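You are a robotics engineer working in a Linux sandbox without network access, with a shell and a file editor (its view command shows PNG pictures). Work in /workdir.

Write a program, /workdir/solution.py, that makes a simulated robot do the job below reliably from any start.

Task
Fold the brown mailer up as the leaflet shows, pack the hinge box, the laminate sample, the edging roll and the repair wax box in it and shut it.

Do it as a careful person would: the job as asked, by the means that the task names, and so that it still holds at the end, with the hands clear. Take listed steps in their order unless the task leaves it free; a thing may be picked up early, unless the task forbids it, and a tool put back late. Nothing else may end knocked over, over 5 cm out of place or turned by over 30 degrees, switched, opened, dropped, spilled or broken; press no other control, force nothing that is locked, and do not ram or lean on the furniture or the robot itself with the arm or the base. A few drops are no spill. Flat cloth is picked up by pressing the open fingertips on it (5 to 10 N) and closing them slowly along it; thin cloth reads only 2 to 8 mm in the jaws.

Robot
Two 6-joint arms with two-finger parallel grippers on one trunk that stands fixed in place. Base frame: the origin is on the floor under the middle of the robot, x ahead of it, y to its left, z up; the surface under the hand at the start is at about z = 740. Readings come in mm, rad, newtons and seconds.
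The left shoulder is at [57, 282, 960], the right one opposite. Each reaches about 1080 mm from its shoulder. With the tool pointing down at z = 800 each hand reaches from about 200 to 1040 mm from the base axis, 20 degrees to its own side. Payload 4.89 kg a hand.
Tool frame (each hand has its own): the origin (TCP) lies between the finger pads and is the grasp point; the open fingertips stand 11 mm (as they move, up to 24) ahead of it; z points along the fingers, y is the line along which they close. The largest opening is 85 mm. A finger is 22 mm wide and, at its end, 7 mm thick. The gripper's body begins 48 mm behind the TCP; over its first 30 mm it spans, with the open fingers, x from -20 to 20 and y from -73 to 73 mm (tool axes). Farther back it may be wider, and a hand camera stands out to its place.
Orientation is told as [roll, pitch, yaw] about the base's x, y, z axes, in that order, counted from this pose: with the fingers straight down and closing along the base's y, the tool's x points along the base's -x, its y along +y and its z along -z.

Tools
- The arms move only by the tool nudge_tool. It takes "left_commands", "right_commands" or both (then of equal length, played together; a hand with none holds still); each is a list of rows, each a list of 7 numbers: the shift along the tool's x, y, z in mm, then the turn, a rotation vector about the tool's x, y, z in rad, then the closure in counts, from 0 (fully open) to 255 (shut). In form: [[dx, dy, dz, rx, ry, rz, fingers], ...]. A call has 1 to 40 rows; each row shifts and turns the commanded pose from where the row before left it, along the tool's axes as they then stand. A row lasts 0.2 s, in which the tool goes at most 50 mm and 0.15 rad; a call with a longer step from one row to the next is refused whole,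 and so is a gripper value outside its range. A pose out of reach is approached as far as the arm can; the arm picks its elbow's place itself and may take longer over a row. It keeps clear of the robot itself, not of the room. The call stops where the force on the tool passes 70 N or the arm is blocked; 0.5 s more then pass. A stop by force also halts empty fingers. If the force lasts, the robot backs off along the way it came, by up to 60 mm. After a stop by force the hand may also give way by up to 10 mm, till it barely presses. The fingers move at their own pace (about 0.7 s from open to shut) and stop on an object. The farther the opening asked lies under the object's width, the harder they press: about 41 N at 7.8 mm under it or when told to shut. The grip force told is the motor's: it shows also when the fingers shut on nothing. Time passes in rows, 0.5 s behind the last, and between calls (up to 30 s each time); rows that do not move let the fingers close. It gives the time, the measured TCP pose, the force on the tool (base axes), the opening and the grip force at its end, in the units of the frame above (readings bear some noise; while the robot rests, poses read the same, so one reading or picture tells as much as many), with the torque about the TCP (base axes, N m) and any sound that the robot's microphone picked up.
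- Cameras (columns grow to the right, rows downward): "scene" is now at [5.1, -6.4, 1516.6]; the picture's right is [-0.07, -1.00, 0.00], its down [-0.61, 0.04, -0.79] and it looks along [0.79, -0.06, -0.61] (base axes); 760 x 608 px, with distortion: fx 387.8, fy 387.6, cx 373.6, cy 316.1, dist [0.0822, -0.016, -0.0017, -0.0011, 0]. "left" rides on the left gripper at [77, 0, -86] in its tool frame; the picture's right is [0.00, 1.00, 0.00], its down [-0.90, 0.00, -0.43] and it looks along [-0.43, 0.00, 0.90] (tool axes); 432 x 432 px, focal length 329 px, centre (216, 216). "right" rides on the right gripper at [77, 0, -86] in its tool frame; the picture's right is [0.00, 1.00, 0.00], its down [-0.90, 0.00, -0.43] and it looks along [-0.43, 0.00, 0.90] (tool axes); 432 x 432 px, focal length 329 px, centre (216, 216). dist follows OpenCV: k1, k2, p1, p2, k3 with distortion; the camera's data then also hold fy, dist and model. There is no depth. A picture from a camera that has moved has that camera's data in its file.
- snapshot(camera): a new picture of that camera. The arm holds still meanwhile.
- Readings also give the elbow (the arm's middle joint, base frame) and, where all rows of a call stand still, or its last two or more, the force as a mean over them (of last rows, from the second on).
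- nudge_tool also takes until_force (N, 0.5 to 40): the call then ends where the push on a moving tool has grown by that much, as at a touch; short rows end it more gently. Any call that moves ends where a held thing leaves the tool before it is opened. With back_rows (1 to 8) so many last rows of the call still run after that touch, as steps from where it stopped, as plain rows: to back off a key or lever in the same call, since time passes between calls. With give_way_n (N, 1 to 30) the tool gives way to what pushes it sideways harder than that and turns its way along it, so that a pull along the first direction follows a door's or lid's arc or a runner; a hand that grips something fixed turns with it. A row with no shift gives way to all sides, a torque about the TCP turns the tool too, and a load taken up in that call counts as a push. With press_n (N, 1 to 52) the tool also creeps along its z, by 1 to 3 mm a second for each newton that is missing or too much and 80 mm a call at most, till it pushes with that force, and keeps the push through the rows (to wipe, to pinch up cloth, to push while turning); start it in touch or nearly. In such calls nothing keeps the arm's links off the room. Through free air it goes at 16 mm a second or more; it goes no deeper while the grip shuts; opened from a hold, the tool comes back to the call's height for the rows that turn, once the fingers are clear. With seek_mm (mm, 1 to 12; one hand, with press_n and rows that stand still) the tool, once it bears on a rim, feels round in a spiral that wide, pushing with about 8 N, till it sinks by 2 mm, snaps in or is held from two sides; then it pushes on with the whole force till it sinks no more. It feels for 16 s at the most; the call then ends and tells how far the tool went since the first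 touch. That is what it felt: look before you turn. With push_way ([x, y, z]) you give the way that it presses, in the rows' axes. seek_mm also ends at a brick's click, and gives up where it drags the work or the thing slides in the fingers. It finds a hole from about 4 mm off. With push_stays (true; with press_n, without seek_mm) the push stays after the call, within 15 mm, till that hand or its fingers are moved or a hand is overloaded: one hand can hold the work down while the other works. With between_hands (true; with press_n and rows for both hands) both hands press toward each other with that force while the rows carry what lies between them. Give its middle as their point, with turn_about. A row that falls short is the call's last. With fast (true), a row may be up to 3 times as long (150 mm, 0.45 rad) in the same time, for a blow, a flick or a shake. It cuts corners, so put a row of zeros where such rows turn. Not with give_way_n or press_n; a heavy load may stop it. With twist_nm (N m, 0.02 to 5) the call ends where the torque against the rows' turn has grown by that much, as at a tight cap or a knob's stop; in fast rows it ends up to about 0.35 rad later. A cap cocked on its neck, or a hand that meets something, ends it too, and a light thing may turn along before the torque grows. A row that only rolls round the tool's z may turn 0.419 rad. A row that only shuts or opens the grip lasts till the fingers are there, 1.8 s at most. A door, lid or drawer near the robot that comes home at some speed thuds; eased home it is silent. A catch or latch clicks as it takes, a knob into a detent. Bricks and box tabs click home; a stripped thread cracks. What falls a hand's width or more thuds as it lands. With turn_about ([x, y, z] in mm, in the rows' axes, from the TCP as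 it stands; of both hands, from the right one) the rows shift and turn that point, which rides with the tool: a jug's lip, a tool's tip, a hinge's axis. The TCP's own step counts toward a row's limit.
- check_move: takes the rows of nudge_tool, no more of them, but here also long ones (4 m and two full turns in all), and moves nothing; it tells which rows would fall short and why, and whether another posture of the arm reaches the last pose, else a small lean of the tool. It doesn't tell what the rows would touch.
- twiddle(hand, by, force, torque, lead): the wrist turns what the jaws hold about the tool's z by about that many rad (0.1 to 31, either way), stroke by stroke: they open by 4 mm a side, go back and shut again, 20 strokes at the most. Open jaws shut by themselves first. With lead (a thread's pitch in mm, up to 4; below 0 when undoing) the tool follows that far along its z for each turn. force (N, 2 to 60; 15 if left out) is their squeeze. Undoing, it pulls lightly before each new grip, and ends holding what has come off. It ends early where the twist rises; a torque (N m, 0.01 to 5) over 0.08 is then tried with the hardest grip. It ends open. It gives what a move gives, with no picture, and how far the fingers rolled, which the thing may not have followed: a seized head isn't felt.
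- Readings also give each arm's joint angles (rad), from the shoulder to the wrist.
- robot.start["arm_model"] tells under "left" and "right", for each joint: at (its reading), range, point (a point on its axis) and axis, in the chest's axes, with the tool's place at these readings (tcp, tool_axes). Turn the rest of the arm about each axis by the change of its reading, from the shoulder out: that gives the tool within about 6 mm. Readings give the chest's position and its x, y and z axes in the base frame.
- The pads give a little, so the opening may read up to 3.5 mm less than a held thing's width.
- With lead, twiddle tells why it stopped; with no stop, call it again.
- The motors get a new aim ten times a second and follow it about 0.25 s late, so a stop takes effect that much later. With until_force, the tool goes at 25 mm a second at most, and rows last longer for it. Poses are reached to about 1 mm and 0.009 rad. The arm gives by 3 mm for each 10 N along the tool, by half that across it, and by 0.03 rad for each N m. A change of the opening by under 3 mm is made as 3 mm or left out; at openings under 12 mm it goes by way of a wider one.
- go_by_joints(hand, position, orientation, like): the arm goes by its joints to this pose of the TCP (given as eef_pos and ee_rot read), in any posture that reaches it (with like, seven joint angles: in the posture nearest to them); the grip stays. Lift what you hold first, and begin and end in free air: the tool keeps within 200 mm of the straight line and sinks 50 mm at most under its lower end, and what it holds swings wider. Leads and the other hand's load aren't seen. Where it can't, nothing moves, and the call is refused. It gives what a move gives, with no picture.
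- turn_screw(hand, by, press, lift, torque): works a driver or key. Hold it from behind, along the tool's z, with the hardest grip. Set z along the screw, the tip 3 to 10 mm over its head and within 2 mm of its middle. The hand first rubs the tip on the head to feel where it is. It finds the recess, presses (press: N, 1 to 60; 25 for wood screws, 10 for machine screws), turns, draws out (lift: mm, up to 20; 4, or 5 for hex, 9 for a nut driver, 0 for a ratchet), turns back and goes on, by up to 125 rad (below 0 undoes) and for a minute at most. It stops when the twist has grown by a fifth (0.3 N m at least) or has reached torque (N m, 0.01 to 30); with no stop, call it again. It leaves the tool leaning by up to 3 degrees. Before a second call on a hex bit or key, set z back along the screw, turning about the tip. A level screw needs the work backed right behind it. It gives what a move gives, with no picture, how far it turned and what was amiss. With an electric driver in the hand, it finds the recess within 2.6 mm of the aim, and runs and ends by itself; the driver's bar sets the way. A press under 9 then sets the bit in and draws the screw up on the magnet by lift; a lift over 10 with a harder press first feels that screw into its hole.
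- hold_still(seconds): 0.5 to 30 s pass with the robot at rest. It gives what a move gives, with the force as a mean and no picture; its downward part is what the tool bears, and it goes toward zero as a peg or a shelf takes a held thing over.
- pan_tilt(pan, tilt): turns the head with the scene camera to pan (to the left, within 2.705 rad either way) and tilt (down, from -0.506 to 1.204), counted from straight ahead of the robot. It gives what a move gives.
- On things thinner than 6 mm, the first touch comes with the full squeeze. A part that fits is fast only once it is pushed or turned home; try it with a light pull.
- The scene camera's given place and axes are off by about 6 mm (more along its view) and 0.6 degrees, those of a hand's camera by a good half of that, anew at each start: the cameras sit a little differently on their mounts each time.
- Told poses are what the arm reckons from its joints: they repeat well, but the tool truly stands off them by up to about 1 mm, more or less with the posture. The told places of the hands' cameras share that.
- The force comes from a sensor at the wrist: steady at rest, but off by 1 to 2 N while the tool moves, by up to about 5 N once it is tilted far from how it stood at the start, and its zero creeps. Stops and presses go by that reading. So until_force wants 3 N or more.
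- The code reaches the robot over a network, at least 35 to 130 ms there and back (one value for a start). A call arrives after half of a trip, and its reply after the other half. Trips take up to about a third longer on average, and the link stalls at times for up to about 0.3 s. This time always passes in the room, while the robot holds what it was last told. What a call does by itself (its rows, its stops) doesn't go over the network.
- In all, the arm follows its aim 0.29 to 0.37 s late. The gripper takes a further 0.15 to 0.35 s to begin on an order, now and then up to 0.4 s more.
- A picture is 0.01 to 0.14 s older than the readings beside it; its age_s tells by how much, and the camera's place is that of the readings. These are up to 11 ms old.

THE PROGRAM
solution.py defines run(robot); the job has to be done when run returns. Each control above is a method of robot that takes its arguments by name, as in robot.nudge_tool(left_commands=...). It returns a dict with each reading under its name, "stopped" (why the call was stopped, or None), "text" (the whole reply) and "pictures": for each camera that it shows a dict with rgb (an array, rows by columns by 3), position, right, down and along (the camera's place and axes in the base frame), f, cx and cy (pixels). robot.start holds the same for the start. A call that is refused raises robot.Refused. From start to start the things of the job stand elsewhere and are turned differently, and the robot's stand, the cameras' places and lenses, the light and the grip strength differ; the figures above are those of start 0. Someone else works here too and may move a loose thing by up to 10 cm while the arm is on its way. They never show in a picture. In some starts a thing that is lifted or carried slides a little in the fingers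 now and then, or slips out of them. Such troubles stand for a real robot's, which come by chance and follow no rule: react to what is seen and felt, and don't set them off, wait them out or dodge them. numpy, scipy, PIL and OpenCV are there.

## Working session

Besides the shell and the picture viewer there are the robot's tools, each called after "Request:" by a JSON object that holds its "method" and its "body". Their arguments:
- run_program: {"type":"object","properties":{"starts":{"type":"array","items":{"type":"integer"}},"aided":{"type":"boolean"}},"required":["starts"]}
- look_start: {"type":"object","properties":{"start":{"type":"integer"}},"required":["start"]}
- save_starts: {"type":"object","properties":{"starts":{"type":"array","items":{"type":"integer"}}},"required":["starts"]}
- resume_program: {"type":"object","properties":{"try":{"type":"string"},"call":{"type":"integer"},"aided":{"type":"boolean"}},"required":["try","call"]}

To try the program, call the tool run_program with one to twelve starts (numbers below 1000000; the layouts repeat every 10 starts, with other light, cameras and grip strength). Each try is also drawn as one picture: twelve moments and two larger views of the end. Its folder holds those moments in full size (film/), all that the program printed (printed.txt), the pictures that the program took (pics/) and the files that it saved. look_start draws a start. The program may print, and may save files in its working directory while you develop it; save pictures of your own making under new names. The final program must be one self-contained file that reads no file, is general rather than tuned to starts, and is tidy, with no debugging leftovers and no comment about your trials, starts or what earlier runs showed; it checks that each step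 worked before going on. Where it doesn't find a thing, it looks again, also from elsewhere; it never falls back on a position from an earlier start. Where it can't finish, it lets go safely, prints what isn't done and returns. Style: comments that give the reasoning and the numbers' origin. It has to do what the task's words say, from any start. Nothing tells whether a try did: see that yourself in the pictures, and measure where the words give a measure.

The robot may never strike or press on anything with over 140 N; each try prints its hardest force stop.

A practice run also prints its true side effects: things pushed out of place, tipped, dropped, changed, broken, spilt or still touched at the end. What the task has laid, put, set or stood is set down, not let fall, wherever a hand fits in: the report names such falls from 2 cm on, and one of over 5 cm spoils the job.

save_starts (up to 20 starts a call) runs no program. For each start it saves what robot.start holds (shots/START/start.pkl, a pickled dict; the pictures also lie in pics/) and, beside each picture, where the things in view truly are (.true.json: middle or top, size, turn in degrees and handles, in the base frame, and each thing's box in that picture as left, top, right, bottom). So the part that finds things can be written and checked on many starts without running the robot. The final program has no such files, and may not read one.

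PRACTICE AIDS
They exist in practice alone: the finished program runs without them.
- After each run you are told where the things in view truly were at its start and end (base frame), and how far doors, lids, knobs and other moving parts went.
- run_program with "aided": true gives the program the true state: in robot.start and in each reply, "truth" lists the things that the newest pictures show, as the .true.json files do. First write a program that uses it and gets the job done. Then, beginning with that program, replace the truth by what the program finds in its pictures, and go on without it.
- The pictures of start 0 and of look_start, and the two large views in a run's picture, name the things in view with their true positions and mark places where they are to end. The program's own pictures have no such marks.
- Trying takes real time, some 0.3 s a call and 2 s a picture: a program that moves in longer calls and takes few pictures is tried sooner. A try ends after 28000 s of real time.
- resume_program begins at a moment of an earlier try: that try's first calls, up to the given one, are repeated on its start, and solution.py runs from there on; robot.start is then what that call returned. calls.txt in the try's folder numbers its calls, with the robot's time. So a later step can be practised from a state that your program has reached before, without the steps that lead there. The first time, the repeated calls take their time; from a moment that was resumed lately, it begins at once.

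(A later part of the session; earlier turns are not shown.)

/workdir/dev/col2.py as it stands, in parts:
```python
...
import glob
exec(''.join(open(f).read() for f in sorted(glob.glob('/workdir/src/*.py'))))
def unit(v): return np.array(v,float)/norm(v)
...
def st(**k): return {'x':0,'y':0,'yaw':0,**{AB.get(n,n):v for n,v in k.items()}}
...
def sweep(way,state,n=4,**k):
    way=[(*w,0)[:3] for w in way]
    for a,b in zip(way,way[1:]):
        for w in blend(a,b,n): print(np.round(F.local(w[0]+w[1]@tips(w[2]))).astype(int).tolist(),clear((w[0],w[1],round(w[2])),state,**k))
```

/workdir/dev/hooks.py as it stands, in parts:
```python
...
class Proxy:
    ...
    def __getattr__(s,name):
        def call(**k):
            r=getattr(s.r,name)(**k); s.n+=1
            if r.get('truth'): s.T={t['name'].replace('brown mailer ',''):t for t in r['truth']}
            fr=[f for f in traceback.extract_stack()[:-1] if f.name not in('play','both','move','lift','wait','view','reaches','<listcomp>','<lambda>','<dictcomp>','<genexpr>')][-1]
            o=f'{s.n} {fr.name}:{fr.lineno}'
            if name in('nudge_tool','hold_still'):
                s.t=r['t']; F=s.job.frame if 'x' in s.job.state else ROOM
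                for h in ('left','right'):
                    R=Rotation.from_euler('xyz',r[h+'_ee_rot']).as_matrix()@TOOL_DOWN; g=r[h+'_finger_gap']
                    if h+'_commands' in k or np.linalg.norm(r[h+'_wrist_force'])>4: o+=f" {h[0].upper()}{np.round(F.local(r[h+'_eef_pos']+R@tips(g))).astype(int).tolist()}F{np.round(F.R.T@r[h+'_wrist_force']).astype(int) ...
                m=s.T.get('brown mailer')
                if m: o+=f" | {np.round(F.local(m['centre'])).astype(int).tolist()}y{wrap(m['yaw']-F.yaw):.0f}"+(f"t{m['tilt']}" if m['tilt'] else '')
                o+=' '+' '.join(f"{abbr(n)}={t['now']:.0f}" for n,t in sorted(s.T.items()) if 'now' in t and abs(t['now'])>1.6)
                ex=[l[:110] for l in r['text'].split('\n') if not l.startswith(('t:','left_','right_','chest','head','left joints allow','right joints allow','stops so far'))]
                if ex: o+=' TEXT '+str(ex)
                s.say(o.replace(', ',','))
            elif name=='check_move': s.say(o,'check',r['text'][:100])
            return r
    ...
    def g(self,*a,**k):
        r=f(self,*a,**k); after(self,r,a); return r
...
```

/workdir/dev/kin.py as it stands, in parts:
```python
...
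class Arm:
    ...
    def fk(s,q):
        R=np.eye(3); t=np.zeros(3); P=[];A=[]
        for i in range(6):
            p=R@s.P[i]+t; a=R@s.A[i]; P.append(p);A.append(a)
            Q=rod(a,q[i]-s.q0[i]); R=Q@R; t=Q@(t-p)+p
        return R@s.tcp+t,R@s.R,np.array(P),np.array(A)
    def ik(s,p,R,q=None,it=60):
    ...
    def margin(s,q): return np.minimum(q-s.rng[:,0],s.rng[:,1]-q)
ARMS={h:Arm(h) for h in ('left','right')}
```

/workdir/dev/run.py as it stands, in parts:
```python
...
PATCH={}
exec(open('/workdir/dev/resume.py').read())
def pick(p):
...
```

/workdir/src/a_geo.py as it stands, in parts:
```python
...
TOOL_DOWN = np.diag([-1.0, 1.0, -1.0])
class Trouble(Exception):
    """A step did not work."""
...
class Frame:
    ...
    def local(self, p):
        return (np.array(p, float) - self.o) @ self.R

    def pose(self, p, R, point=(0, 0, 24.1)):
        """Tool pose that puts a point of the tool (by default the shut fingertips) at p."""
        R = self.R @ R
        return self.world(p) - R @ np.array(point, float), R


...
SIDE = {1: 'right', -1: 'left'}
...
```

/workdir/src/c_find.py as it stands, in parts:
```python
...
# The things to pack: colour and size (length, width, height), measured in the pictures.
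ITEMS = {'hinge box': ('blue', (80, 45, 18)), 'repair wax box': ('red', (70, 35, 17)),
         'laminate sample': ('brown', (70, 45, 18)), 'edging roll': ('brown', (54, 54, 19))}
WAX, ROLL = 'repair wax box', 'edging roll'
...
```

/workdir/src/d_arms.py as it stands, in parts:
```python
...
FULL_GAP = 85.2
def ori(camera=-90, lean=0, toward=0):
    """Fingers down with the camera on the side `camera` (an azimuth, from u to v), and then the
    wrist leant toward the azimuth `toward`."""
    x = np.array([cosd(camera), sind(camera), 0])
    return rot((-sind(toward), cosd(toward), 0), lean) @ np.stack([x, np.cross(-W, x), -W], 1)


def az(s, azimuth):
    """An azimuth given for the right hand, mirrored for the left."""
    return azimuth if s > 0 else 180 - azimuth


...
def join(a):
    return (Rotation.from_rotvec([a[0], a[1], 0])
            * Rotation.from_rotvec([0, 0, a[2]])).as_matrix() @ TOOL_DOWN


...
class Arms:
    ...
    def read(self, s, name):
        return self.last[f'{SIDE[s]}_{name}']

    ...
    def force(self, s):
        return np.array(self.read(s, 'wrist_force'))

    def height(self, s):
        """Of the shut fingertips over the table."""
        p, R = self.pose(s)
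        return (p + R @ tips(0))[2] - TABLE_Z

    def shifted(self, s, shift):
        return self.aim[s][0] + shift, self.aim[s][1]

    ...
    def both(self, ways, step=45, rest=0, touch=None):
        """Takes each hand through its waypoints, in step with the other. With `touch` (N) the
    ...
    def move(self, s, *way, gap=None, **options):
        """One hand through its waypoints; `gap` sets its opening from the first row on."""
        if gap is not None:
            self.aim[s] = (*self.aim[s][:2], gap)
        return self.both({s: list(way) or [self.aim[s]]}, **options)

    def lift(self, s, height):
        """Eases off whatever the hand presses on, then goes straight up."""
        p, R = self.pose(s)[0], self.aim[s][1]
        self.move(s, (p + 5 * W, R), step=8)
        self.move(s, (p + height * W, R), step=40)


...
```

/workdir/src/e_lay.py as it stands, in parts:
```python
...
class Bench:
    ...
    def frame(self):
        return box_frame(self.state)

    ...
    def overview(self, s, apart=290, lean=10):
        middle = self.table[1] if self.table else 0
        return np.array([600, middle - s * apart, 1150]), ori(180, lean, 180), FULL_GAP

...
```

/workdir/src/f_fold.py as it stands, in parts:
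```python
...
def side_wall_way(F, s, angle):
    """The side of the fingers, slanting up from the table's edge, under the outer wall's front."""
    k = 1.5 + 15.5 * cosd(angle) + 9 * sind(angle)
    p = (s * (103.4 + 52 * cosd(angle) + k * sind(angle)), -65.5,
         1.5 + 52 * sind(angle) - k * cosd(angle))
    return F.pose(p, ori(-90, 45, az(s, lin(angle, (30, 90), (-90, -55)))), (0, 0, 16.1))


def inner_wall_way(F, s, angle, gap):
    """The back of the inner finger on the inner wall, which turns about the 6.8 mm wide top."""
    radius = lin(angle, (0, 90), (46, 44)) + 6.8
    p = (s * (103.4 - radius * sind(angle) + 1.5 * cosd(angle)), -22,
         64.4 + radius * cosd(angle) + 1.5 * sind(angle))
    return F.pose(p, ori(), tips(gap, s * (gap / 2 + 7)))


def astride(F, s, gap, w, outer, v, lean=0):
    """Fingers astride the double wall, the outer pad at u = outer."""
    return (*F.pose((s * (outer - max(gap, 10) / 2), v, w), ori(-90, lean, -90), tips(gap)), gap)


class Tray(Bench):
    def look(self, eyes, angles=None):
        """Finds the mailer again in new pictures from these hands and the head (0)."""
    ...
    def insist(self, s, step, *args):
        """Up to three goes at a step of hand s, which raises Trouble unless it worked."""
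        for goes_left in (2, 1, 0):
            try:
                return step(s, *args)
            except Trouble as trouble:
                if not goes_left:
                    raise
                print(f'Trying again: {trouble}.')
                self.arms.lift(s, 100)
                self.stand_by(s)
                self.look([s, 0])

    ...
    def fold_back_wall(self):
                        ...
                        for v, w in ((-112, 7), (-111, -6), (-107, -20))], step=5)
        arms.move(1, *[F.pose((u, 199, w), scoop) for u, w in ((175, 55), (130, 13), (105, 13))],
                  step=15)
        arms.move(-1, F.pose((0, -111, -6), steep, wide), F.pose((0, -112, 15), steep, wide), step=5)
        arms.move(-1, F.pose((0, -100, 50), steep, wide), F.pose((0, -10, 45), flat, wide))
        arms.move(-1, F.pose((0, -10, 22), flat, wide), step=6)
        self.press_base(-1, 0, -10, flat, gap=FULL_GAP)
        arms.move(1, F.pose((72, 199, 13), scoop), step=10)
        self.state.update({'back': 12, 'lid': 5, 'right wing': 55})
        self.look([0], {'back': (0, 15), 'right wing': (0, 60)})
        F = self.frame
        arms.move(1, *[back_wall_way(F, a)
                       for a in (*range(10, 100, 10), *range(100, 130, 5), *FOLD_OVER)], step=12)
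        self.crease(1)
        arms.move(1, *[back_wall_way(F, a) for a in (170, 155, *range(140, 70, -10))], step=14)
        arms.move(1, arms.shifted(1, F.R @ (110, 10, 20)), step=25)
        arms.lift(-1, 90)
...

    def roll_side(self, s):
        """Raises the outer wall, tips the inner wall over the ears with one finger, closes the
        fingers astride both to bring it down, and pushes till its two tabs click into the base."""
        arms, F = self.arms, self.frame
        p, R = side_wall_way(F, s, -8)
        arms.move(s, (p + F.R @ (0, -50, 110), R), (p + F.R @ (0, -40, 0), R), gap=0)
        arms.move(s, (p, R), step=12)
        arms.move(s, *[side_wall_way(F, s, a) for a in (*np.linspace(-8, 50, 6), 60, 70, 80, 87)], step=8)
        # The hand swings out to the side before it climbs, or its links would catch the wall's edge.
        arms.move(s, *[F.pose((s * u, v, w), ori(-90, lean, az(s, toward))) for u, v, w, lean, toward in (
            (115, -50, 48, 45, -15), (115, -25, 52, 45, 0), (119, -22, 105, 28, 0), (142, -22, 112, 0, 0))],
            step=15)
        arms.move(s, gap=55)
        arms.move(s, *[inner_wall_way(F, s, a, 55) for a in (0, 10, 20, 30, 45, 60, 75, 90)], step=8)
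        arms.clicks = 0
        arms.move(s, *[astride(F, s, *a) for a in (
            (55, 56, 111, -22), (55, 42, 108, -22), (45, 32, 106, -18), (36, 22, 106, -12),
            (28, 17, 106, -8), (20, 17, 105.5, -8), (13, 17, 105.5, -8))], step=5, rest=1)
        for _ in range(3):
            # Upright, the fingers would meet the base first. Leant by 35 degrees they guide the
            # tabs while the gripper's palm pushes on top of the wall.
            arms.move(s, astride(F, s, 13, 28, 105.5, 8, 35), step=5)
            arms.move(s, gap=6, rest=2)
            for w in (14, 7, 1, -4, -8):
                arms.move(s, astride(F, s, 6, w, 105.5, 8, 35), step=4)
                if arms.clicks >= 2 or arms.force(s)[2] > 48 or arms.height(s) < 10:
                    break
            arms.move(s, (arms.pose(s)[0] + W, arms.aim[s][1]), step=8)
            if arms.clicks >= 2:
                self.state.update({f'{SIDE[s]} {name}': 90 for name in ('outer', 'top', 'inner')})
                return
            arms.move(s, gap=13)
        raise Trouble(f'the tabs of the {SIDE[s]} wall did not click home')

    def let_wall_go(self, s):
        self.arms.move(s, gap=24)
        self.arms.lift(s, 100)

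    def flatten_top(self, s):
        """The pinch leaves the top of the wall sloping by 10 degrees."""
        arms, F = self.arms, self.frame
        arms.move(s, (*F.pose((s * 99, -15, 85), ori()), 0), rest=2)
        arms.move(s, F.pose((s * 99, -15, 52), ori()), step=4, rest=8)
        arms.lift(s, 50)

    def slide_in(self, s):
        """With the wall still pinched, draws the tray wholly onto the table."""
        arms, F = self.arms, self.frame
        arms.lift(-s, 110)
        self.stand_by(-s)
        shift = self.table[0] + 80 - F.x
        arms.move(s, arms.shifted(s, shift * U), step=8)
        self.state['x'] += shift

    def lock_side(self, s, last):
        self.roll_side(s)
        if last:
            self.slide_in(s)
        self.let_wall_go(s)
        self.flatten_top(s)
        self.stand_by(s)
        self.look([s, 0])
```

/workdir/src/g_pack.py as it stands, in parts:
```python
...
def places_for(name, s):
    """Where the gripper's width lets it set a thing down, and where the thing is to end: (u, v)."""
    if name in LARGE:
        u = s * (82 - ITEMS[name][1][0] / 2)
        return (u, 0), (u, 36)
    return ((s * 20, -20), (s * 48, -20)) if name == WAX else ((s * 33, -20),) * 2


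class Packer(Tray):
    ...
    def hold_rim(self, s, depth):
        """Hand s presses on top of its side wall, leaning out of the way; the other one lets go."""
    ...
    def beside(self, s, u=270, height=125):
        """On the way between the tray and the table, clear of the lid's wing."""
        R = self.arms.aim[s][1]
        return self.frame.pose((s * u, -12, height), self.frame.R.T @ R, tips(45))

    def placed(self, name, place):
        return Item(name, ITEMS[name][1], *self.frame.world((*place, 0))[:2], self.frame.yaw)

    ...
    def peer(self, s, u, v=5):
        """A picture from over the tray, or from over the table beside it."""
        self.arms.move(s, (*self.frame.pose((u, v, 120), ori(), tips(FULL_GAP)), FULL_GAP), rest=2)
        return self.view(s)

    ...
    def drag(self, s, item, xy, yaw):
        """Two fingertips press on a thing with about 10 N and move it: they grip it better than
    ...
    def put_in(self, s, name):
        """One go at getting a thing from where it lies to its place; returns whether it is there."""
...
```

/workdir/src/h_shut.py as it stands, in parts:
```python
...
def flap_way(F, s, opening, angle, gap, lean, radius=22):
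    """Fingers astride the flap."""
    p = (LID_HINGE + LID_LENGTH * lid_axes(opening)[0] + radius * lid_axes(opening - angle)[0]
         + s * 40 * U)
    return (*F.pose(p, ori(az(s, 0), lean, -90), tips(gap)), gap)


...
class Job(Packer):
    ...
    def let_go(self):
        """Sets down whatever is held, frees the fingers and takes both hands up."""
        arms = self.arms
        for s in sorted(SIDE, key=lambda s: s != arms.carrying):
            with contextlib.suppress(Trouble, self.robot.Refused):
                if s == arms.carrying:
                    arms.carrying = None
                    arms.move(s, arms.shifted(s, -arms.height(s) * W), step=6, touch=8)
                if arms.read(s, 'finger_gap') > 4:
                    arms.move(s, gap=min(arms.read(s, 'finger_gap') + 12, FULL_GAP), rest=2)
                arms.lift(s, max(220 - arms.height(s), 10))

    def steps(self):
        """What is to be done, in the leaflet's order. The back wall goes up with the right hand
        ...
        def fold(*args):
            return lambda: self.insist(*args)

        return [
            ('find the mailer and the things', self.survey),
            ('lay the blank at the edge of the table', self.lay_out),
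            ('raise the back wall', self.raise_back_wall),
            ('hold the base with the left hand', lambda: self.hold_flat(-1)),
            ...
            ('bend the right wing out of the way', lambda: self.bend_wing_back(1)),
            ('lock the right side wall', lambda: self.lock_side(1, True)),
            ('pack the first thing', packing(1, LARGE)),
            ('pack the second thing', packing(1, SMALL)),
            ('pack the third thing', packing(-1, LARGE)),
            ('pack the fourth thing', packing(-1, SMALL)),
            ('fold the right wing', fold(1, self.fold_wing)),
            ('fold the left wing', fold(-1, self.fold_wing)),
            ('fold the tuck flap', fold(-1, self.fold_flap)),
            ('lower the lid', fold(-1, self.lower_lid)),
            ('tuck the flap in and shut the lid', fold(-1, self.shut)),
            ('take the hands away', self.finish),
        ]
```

```bash
cd /workdir && python3 - <<'EOF'
p='src/f_fold.py'; t=open(p).read()
def rep(a,b):
    global t
    assert t.count(a)==1,(a,t.count(a)); t=t.replace(a,b)
a=t.index("    def roll_side(self, s):"); b=t.index("    def flatten_top(self, s):")
t=t[:a]+'''    def roll_side(self, s):
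        """Raises the outer wall, tips the inner wall over the ears with one finger, and closes the
        fingers astride both to bring it down."""
        arms, F = self.arms, self.frame
        p, R = side_wall_way(F, s, -8)
        arms.move(s, (p + F.R @ (0, -50, 110), R), (p + F.R @ (0, -40, 0), R), gap=0)
        arms.move(s, (p, R), step=12)
        arms.move(s, *[side_wall_way(F, s, a) for a in (*np.linspace(-8, 50, 6), 60, 70, 80, 87)], step=8)
        # The hand swings out to the side before it climbs, or its links would catch the wall's edge.
        arms.move(s, *[F.pose((s * u, v, w), ori(-90, lean, az(s, toward))) for u, v, w, lean, toward in (
            (115, -50, 48, 45, -15), (115, -25, 52, 45, 0), (119, -22, 105, 28, 0), (142, -22, 112, 0, 0))],
            step=15)
        arms.move(s, gap=55)
        arms.move(s, *[inner_wall_way(F, s, a, 55) for a in (0, 10, 20, 30, 45, 60, 75, 90)], step=8)
        arms.clicks = 0
        arms.move(s, *[astride(F, s, *a) for a in (
            (55, 56, 111, -22), (55, 42, 108, -22), (45, 32, 106, -18), (36, 22, 106, -12),
            (28, 17, 106, -8), (20, 17, 105.5, -8), (14, 17, 105.5, -8))], step=5, rest=1)

    def press_tabs(self, s):
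        """Leant by 35 degrees, the gripper's palm meets the top of the wall when the fingertips are
        16 mm up. It presses while the fingers close, so that the two tabs are swept along the base
        and drop into their slots; a pinch without that load would take them just past."""
        arms, F = self.arms, self.frame

        def lower(gap, w, **options):
            arms.move(s, astride(F, s, gap, w, 105.5, 8, 35), step=4, **options)

        for load in (8, 3, 12, 6):
            lower(14, 24)
            lower(14, load)
            lower(6, load, rest=2)
            for w in (load - 6, -4, -8):
                if arms.clicks < 2 and arms.force(s)[2] < 45:
                    lower(6, w)
            arms.move(s, (arms.pose(s)[0] + W, arms.aim[s][1]), step=8)
            if arms.clicks >= 2:
                self.state.update({f'{SIDE[s]} {name}': 90 for name in ('outer', 'top', 'inner')})
                return
            arms.move(s, gap=14)
        raise Trouble(f'the tabs of the {SIDE[s]} wall did not click home')

'''+t[b:]
rep('''        self.roll_side(s)
        if last:
            self.slide_in(s)
        self.let_wall_go(s)
''','''        self.roll_side(s)
        self.press_tabs(s)
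        if last:
            self.slide_in(s)
        self.arms.move(s, gap=24)
        self.arms.lift(s, 100)
''')
rep("shift = self.table[0] + 80 - F.x","shift = self.table[0] + 75 - F.x")
open(p,'w').write(t)
p='src/h_shut.py'; t=open(p).read()
rep('''        for s in sorted(SIDE, key=lambda s: s != arms.carrying):
            with contextlib.suppress(Trouble, self.robot.Refused):
                if s == arms.carrying:
                    arms.carrying = None
                    arms.move(s, arms.shifted(s, -arms.height(s) * W), step=6, touch=8)
                if arms.read(s, 'finger_gap') > 4:
                    arms.move(s, gap=min(arms.read(s, 'finger_gap') + 12, FULL_GAP), rest=2)
                arms.lift(s, max(220 - arms.height(s), 10))
''','''        # The hand that holds the mailer down has shut fingers, and goes last.
        for s in sorted(SIDE, key=lambda s: -arms.read(s, 'finger_gap')):
            with contextlib.suppress(Trouble, self.robot.Refused):
                gap = arms.read(s, 'finger_gap')
                if s == arms.carrying:
                    arms.carrying = None
                    arms.move(s, arms.shifted(s, -arms.height(s) * W), step=6, touch=8)
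                    arms.move(s, gap=gap + 8, rest=2)
                elif gap > 4:
                    arms.move(s, gap=max(gap, 70), rest=2)
                arms.lift(s, max(180 - arms.height(s), 10))
''')
open(p,'w').write(t)
EOF
cat > dev/reach.py <<'EOF'
"""dry run: joint margins of every step with the table at its extremes"""
import glob,sys,traceback
sys.path.insert(0,'/workdir/dev')
from kin import ARMS
exec(''.join(open(f).read() for f in sorted(glob.glob('/workdir/src/*.py'))))
class Fake:
    Refused=KeyError
    def __init__(s):
        s.q={h:ARMS[h].q0.copy() for h in ARMS}; s.P={h:ARMS[h].fk(s.q[h])[:2] for h in ARMS}; s.g={h:85.2 for h in ARMS}; s.bad={}; s.start=s.reply()
    def reply(s):
        r={'text':'click click','stopped':None}
        for h,(p,R) in s.P.items(): r.update({h+'_eef_pos':p,h+'_ee_rot':Rotation.from_matrix(R@TOOL_DOWN.T).as_euler('xyz'),h+'_finger_gap':s.g[h],h+'_wrist_force':[0,0,51.],h+'_grip_force':20})
        return r
    def hold_still(s,seconds): return s.reply()
    def nudge_tool(s,**k):
        fr=[f for f in traceback.extract_stack()[:-1] if f.name not in('play','both','move','lift','<listcomp>','<lambda>','stand_by','lower')][-1]
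        for h in ARMS:
            for row in k.get(h+'_commands',[]):
                p,R=s.P[h]; s.P[h]=p+R@row[:3],R@Rotation.from_rotvec(row[3:6]).as_matrix(); s.g[h]=85.2*(1-row[6]/255)
                s.q[h],ok=ARMS[h].ik(*s.P[h],s.q[h],30); m=ARMS[h].margin(s.q[h]); v=m.min() if ok else -1
                key=f'{fr.name}:{h[0]}'
                if v<s.bad.get(key,(LIM,))[0]: s.bad[key]=(round(v,2),int(m.argmin()),np.round(s.job.frame.local(s.P[h][0])).astype(int).tolist())
        return s.reply()
LIM=0.25
for edge,mid in ((640,-90),(640,40),(555,-90),(555,40)):
    r=Fake(); j=Job(r); r.job=j; j.table=(edge,mid); j.state.update(x=edge+40,y=mid,yaw=-90); j.sides={WAX:-1,'hinge box':-1,ROLL:1,'laminate sample':1}
    j.look=lambda *a,**k:None; j.view=lambda *a:None
    j.arms.both({s:[j.overview(s)] for s in SIDE})
    def pack(name):
        s=j.sides[name]; j.hold_rim(-s,10); j.arms.move(s,j.beside(s)); j.items[name]=j.placed(name,places_for(name,s)[0]); j.close_on=lambda *a:True
        j.put_in(s,name); j.peer(s,s*25); j.drag(s,j.items[name],j.items[name].xy,-80); j.peer(s,s*330,40); j.arms.move(s,j.beside(s))
    j.pack=pack
    for n,f in j.steps()[2:]:
        if 'right wing' in n: j.state['lid']=-27
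        if 'flap' in n: j.state['lid']=-27
        if 'away' in n: j.state['lid']=90
        f()
    print(edge,mid,r.bad)
EOF
python3 dev/reach.py; python3 -c "
import sys; sys.path.insert(0,'dev')
from kin import *; print(ARMS['left'].rng.round(2).tolist())"
```

```text
[[-2.97, 2.97], [-1.66, 1.95], [0.03, 2.86], [-1.15, 4.76], [-2.97, 2.97], [-3.05, 3.05]]Traceback (most recent call last):
  File "/workdir/dev/reach.py", line 37, in <module>
    f()
    ~^^
  File "<string>", line 1687, in <lambda>
  File "<string>", line 1079, in insist
  File "<string>", line 1568, in fold_wing
KeyError: 'left wing'
```

```bash
cd /workdir && sed -i "s/j.state.update(x=edge+40,y=mid,yaw=-90)/j.state.update(dict.fromkeys(PANELS,0),x=edge+40,y=mid,yaw=-90)/" dev/reach.py && python3 dev/reach.py | sed 's/np.float64//g'
```

```text
640 -90 {'fold_flap:l': (-1, 2, [-40, 129, 268]), 'lower_lid:l': (-1, 2, [-15, 138, 169])}
640 40 {}
555 -90 {'roll_side:r': ((0.19), 2, [153, -127, 100])}
555 40 {}
```

```bash
cd /workdir && python3 - <<'EOF'
p='src/h_shut.py'; t=open(p).read()
def rep(a,b):
    global t
    assert t.count(a)==1,(a,t.count(a)); t=t.replace(a,b)
rep('''        arms, F = self.arms, self.frame
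        p, R, gap = flap_way(F, s, self.opening, 0, 80, 5)
''','''        if self.holder == s:
            self.hold_rim(-s, 22)
            self.look([s, 0])
        arms, F = self.arms, self.frame
        p, R, gap = flap_way(F, s, self.opening, 0, 80, 5)
''')
rep('''            return lambda: self.insist(*args)
''','''            return lambda: self.insist(*args)

        def close(step):
            # The open lid is at the end of the reach, so the nearer arm works on it.
            return lambda: self.insist(1 if self.table[1] < -25 else -1, step)
''')
rep("fold(-1, self.fold_flap)","close(self.fold_flap)"); rep("fold(-1, self.lower_lid)","close(self.lower_lid)"); rep("fold(-1, self.shut)","close(self.shut)")
open(p,'w').write(t)
EOF
sed -i 's/((640,-90),(640,40),(555,-90),(555,40))/((635,-90),(635,-26),(635,-24),(635,40),(555,-90),(555,40))/' dev/reach.py; python3 dev/reach.py | sed 's/np.float64//g'; grep -h -m1 -o "table \[[^]]*\]" runs/0[34]*_start*/log.txt | sort -u | tr '\n' ' '; sed -n '/step rroll/,/step p1/p' runs/048_start1/log.txt | grep -E "roll_side" | sed -n '1,7p' | sed 's/bw=[0-9]* fw=[0-9]* liw=[0-9]* low=[0-9]* lwt=[0-9]*//' | cut -c1-170; grep -B1 -A4 "step wingb" runs/048_start1/log.txt | cut -c1-170
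```

```text
635 -90 {}
635 -26 {}
635 -24 {}
635 40 {}
555 -90 {'roll_side:r': ((0.19), 2, [153, -127, 100])}
555 40 {}
table [566.7, -27.6] table [568.0, 17.8] table [568.1, 17.9] table [569.2, -35.7] table [569.7, 16.3] table [573.6, -113.4] table [577.8, 26.7] table [588.6, -73.7] table [614.2, 3.1] table [614.6, -91.0] table [622.7, -83.1] 192 roll_side:1247 L[-21,12,3]F[-3,-1,32] R[152,-100,-28]F[-2,-1,-1] | [1,0,1]y1  l=-28 rbe=86 rfe=87
193 roll_side:1248 L[-21,12,3]F[-3,0,32] R[152,-59,-28]F[-2,-1,-2] | [1,0,1]y1  l=-28 rbe=86 rfe=87
194 roll_side:1249 L[-21,13,3]F[-3,2,31] R[114,-61,46]F[1,-2,-3] | [1,1,1]y2  l=-28 rbe=89 rfe=90 row=87
195 roll_side:1251 L[-21,15,3]F[0,8,28] R[142,-22,111]F[-1,0,0] | [1,6,1]y5  l=-27 rbe=88 rfe=89 riw=2 row=79 rwt=3
196 roll_side:1254 L[-21,15,3]F[-2,9,27] R[142,-21,116]F[0,0,0]g55/0 | [1,6,1]y5  l=-27 rbe=90 rfe=90 riw=4 row=90 rwt=4
197 roll_side:1255 L[-21,15,3]F[-2,8,28] R[87,-22,65]F[1,0,1]g55/0 | [1,6,1]y5  l=-27 rbe=90 rfe=90 riw=12 row=90 rwt=80
198 roll_side:1257 L[-21,15,3]F[-3,9,27] R[99,-9,20]F[5,-9,12]g19/30 | [1,6,1]y5  l=-27 rbe=90 rfe=90 riw=95 row=90 rwt=76
188 t=350 ## look [366] frame err [-0.1, 0.2] -1.3 at [-4.5, -5.0] 0.3 bw=90/90 fw=92/91 liw=90/90 low=91/90 lwt=90/90 l=-21/-21 rbe=86/86 rfe=90/87 rlw=32/31
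#### step wingb after call 188
189 bend_wing_back:1237 L[-22,12,3]F[-3,0,31] R[127,25,111]F[0,-1,0] | [1,0,1]y1 bw=90 fw=91 liw=90 low=90 lwt=90 l=-21 rbe=86 rfe=87 rlw=31
190 bend_wing_back:1238 L[-22,12,3]F[-4,0,32] R[127,100,103]F[-1,-1,0] | [1,0,1]y1 bw=86 fw=91 liw=90 low=90 lwt=90 l=-35 rbe=86 rfe=87 rlw=-11
191 bend_wing_back:1239 L[-21,12,3]F[-4,0,31] R[127,26,111]F[-1,0,-1] | [1,0,1]y1 bw=88 fw=91 liw=90 low=90 lwt=90 l=-28 rbe=86 rfe=87 rlw=2
#### step rroll after call 191
```

```bash
cd /workdir && python3 - <<'EOF'
p='src/f_fold.py'; t=open(p).read()
def rep(a,b):
    global t
    assert t.count(a)==1,(a,t.count(a)); t=t.replace(a,b)
rep("6), 60, 70, 80, 87)], step=8)","6), 60, 70, 80)], step=8)")
rep("(115, -50, 48, 45, -15), (115, -25, 52, 45, 0), (119, -22, 105, 28, 0), (142","(123, -50, 47, 45, -15), (123, -25, 52, 45, 0), (130, -22, 105, 28, 0), (142")
open(p,'w').write(t)
EOF
cat > /tmp/t1.py <<'EOF'
exec(open('/workdir/dev/col2.py').read())
s=1
S=st(front=92,back=89,lid=-25,rfe=89,rbe=89,lfe=89,lbe=89,ro=80)
sweep([side_wall_way(F,s,80),F.pose((123,-50,47),ori(-90,45,-15)),F.pose((123,-25,52),ori(-90,45,0)),F.pose((130,-22,105),ori(-90,28,0)),F.pose((s * 142, -22, 112), ori())],S,2,lim=2)
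EOF
python3 /tmp/t1.py; sed -i 's/((635,-90),(635,-26),(635,-24),(635,40),(555,-90),(555,40))/((635,-125),(555,-125))/' dev/reach.py; python3 dev/reach.py | sed 's/np.float64//g'; ./mk
```

```text
[123, -55, 45] fin-right outer:1[115,-66,53]
[123, -50, 47] 
[123, -37, 49] 
[123, -25, 52] 
[126, -24, 78] pad-right inner:1[121,-12,82] fin-right inner:-0[120,-16,90] link-right inner:2[130,-37,133]
[130, -22, 105] pad-right inner:0[124,-11,108] fin-right inner:-1[124,-30,119]
[136, -22, 108] fin-right inner:0[128,-30,134]
[142, -22, 112] fin-right inner:1[128,-30,136]
635 -125 {}
555 -125 {'fold_front_wall:r': ((0.25), 2, [57, -156, 125]), 'roll_side:r': ((0.14), 2, [153, -127, 100])}
```

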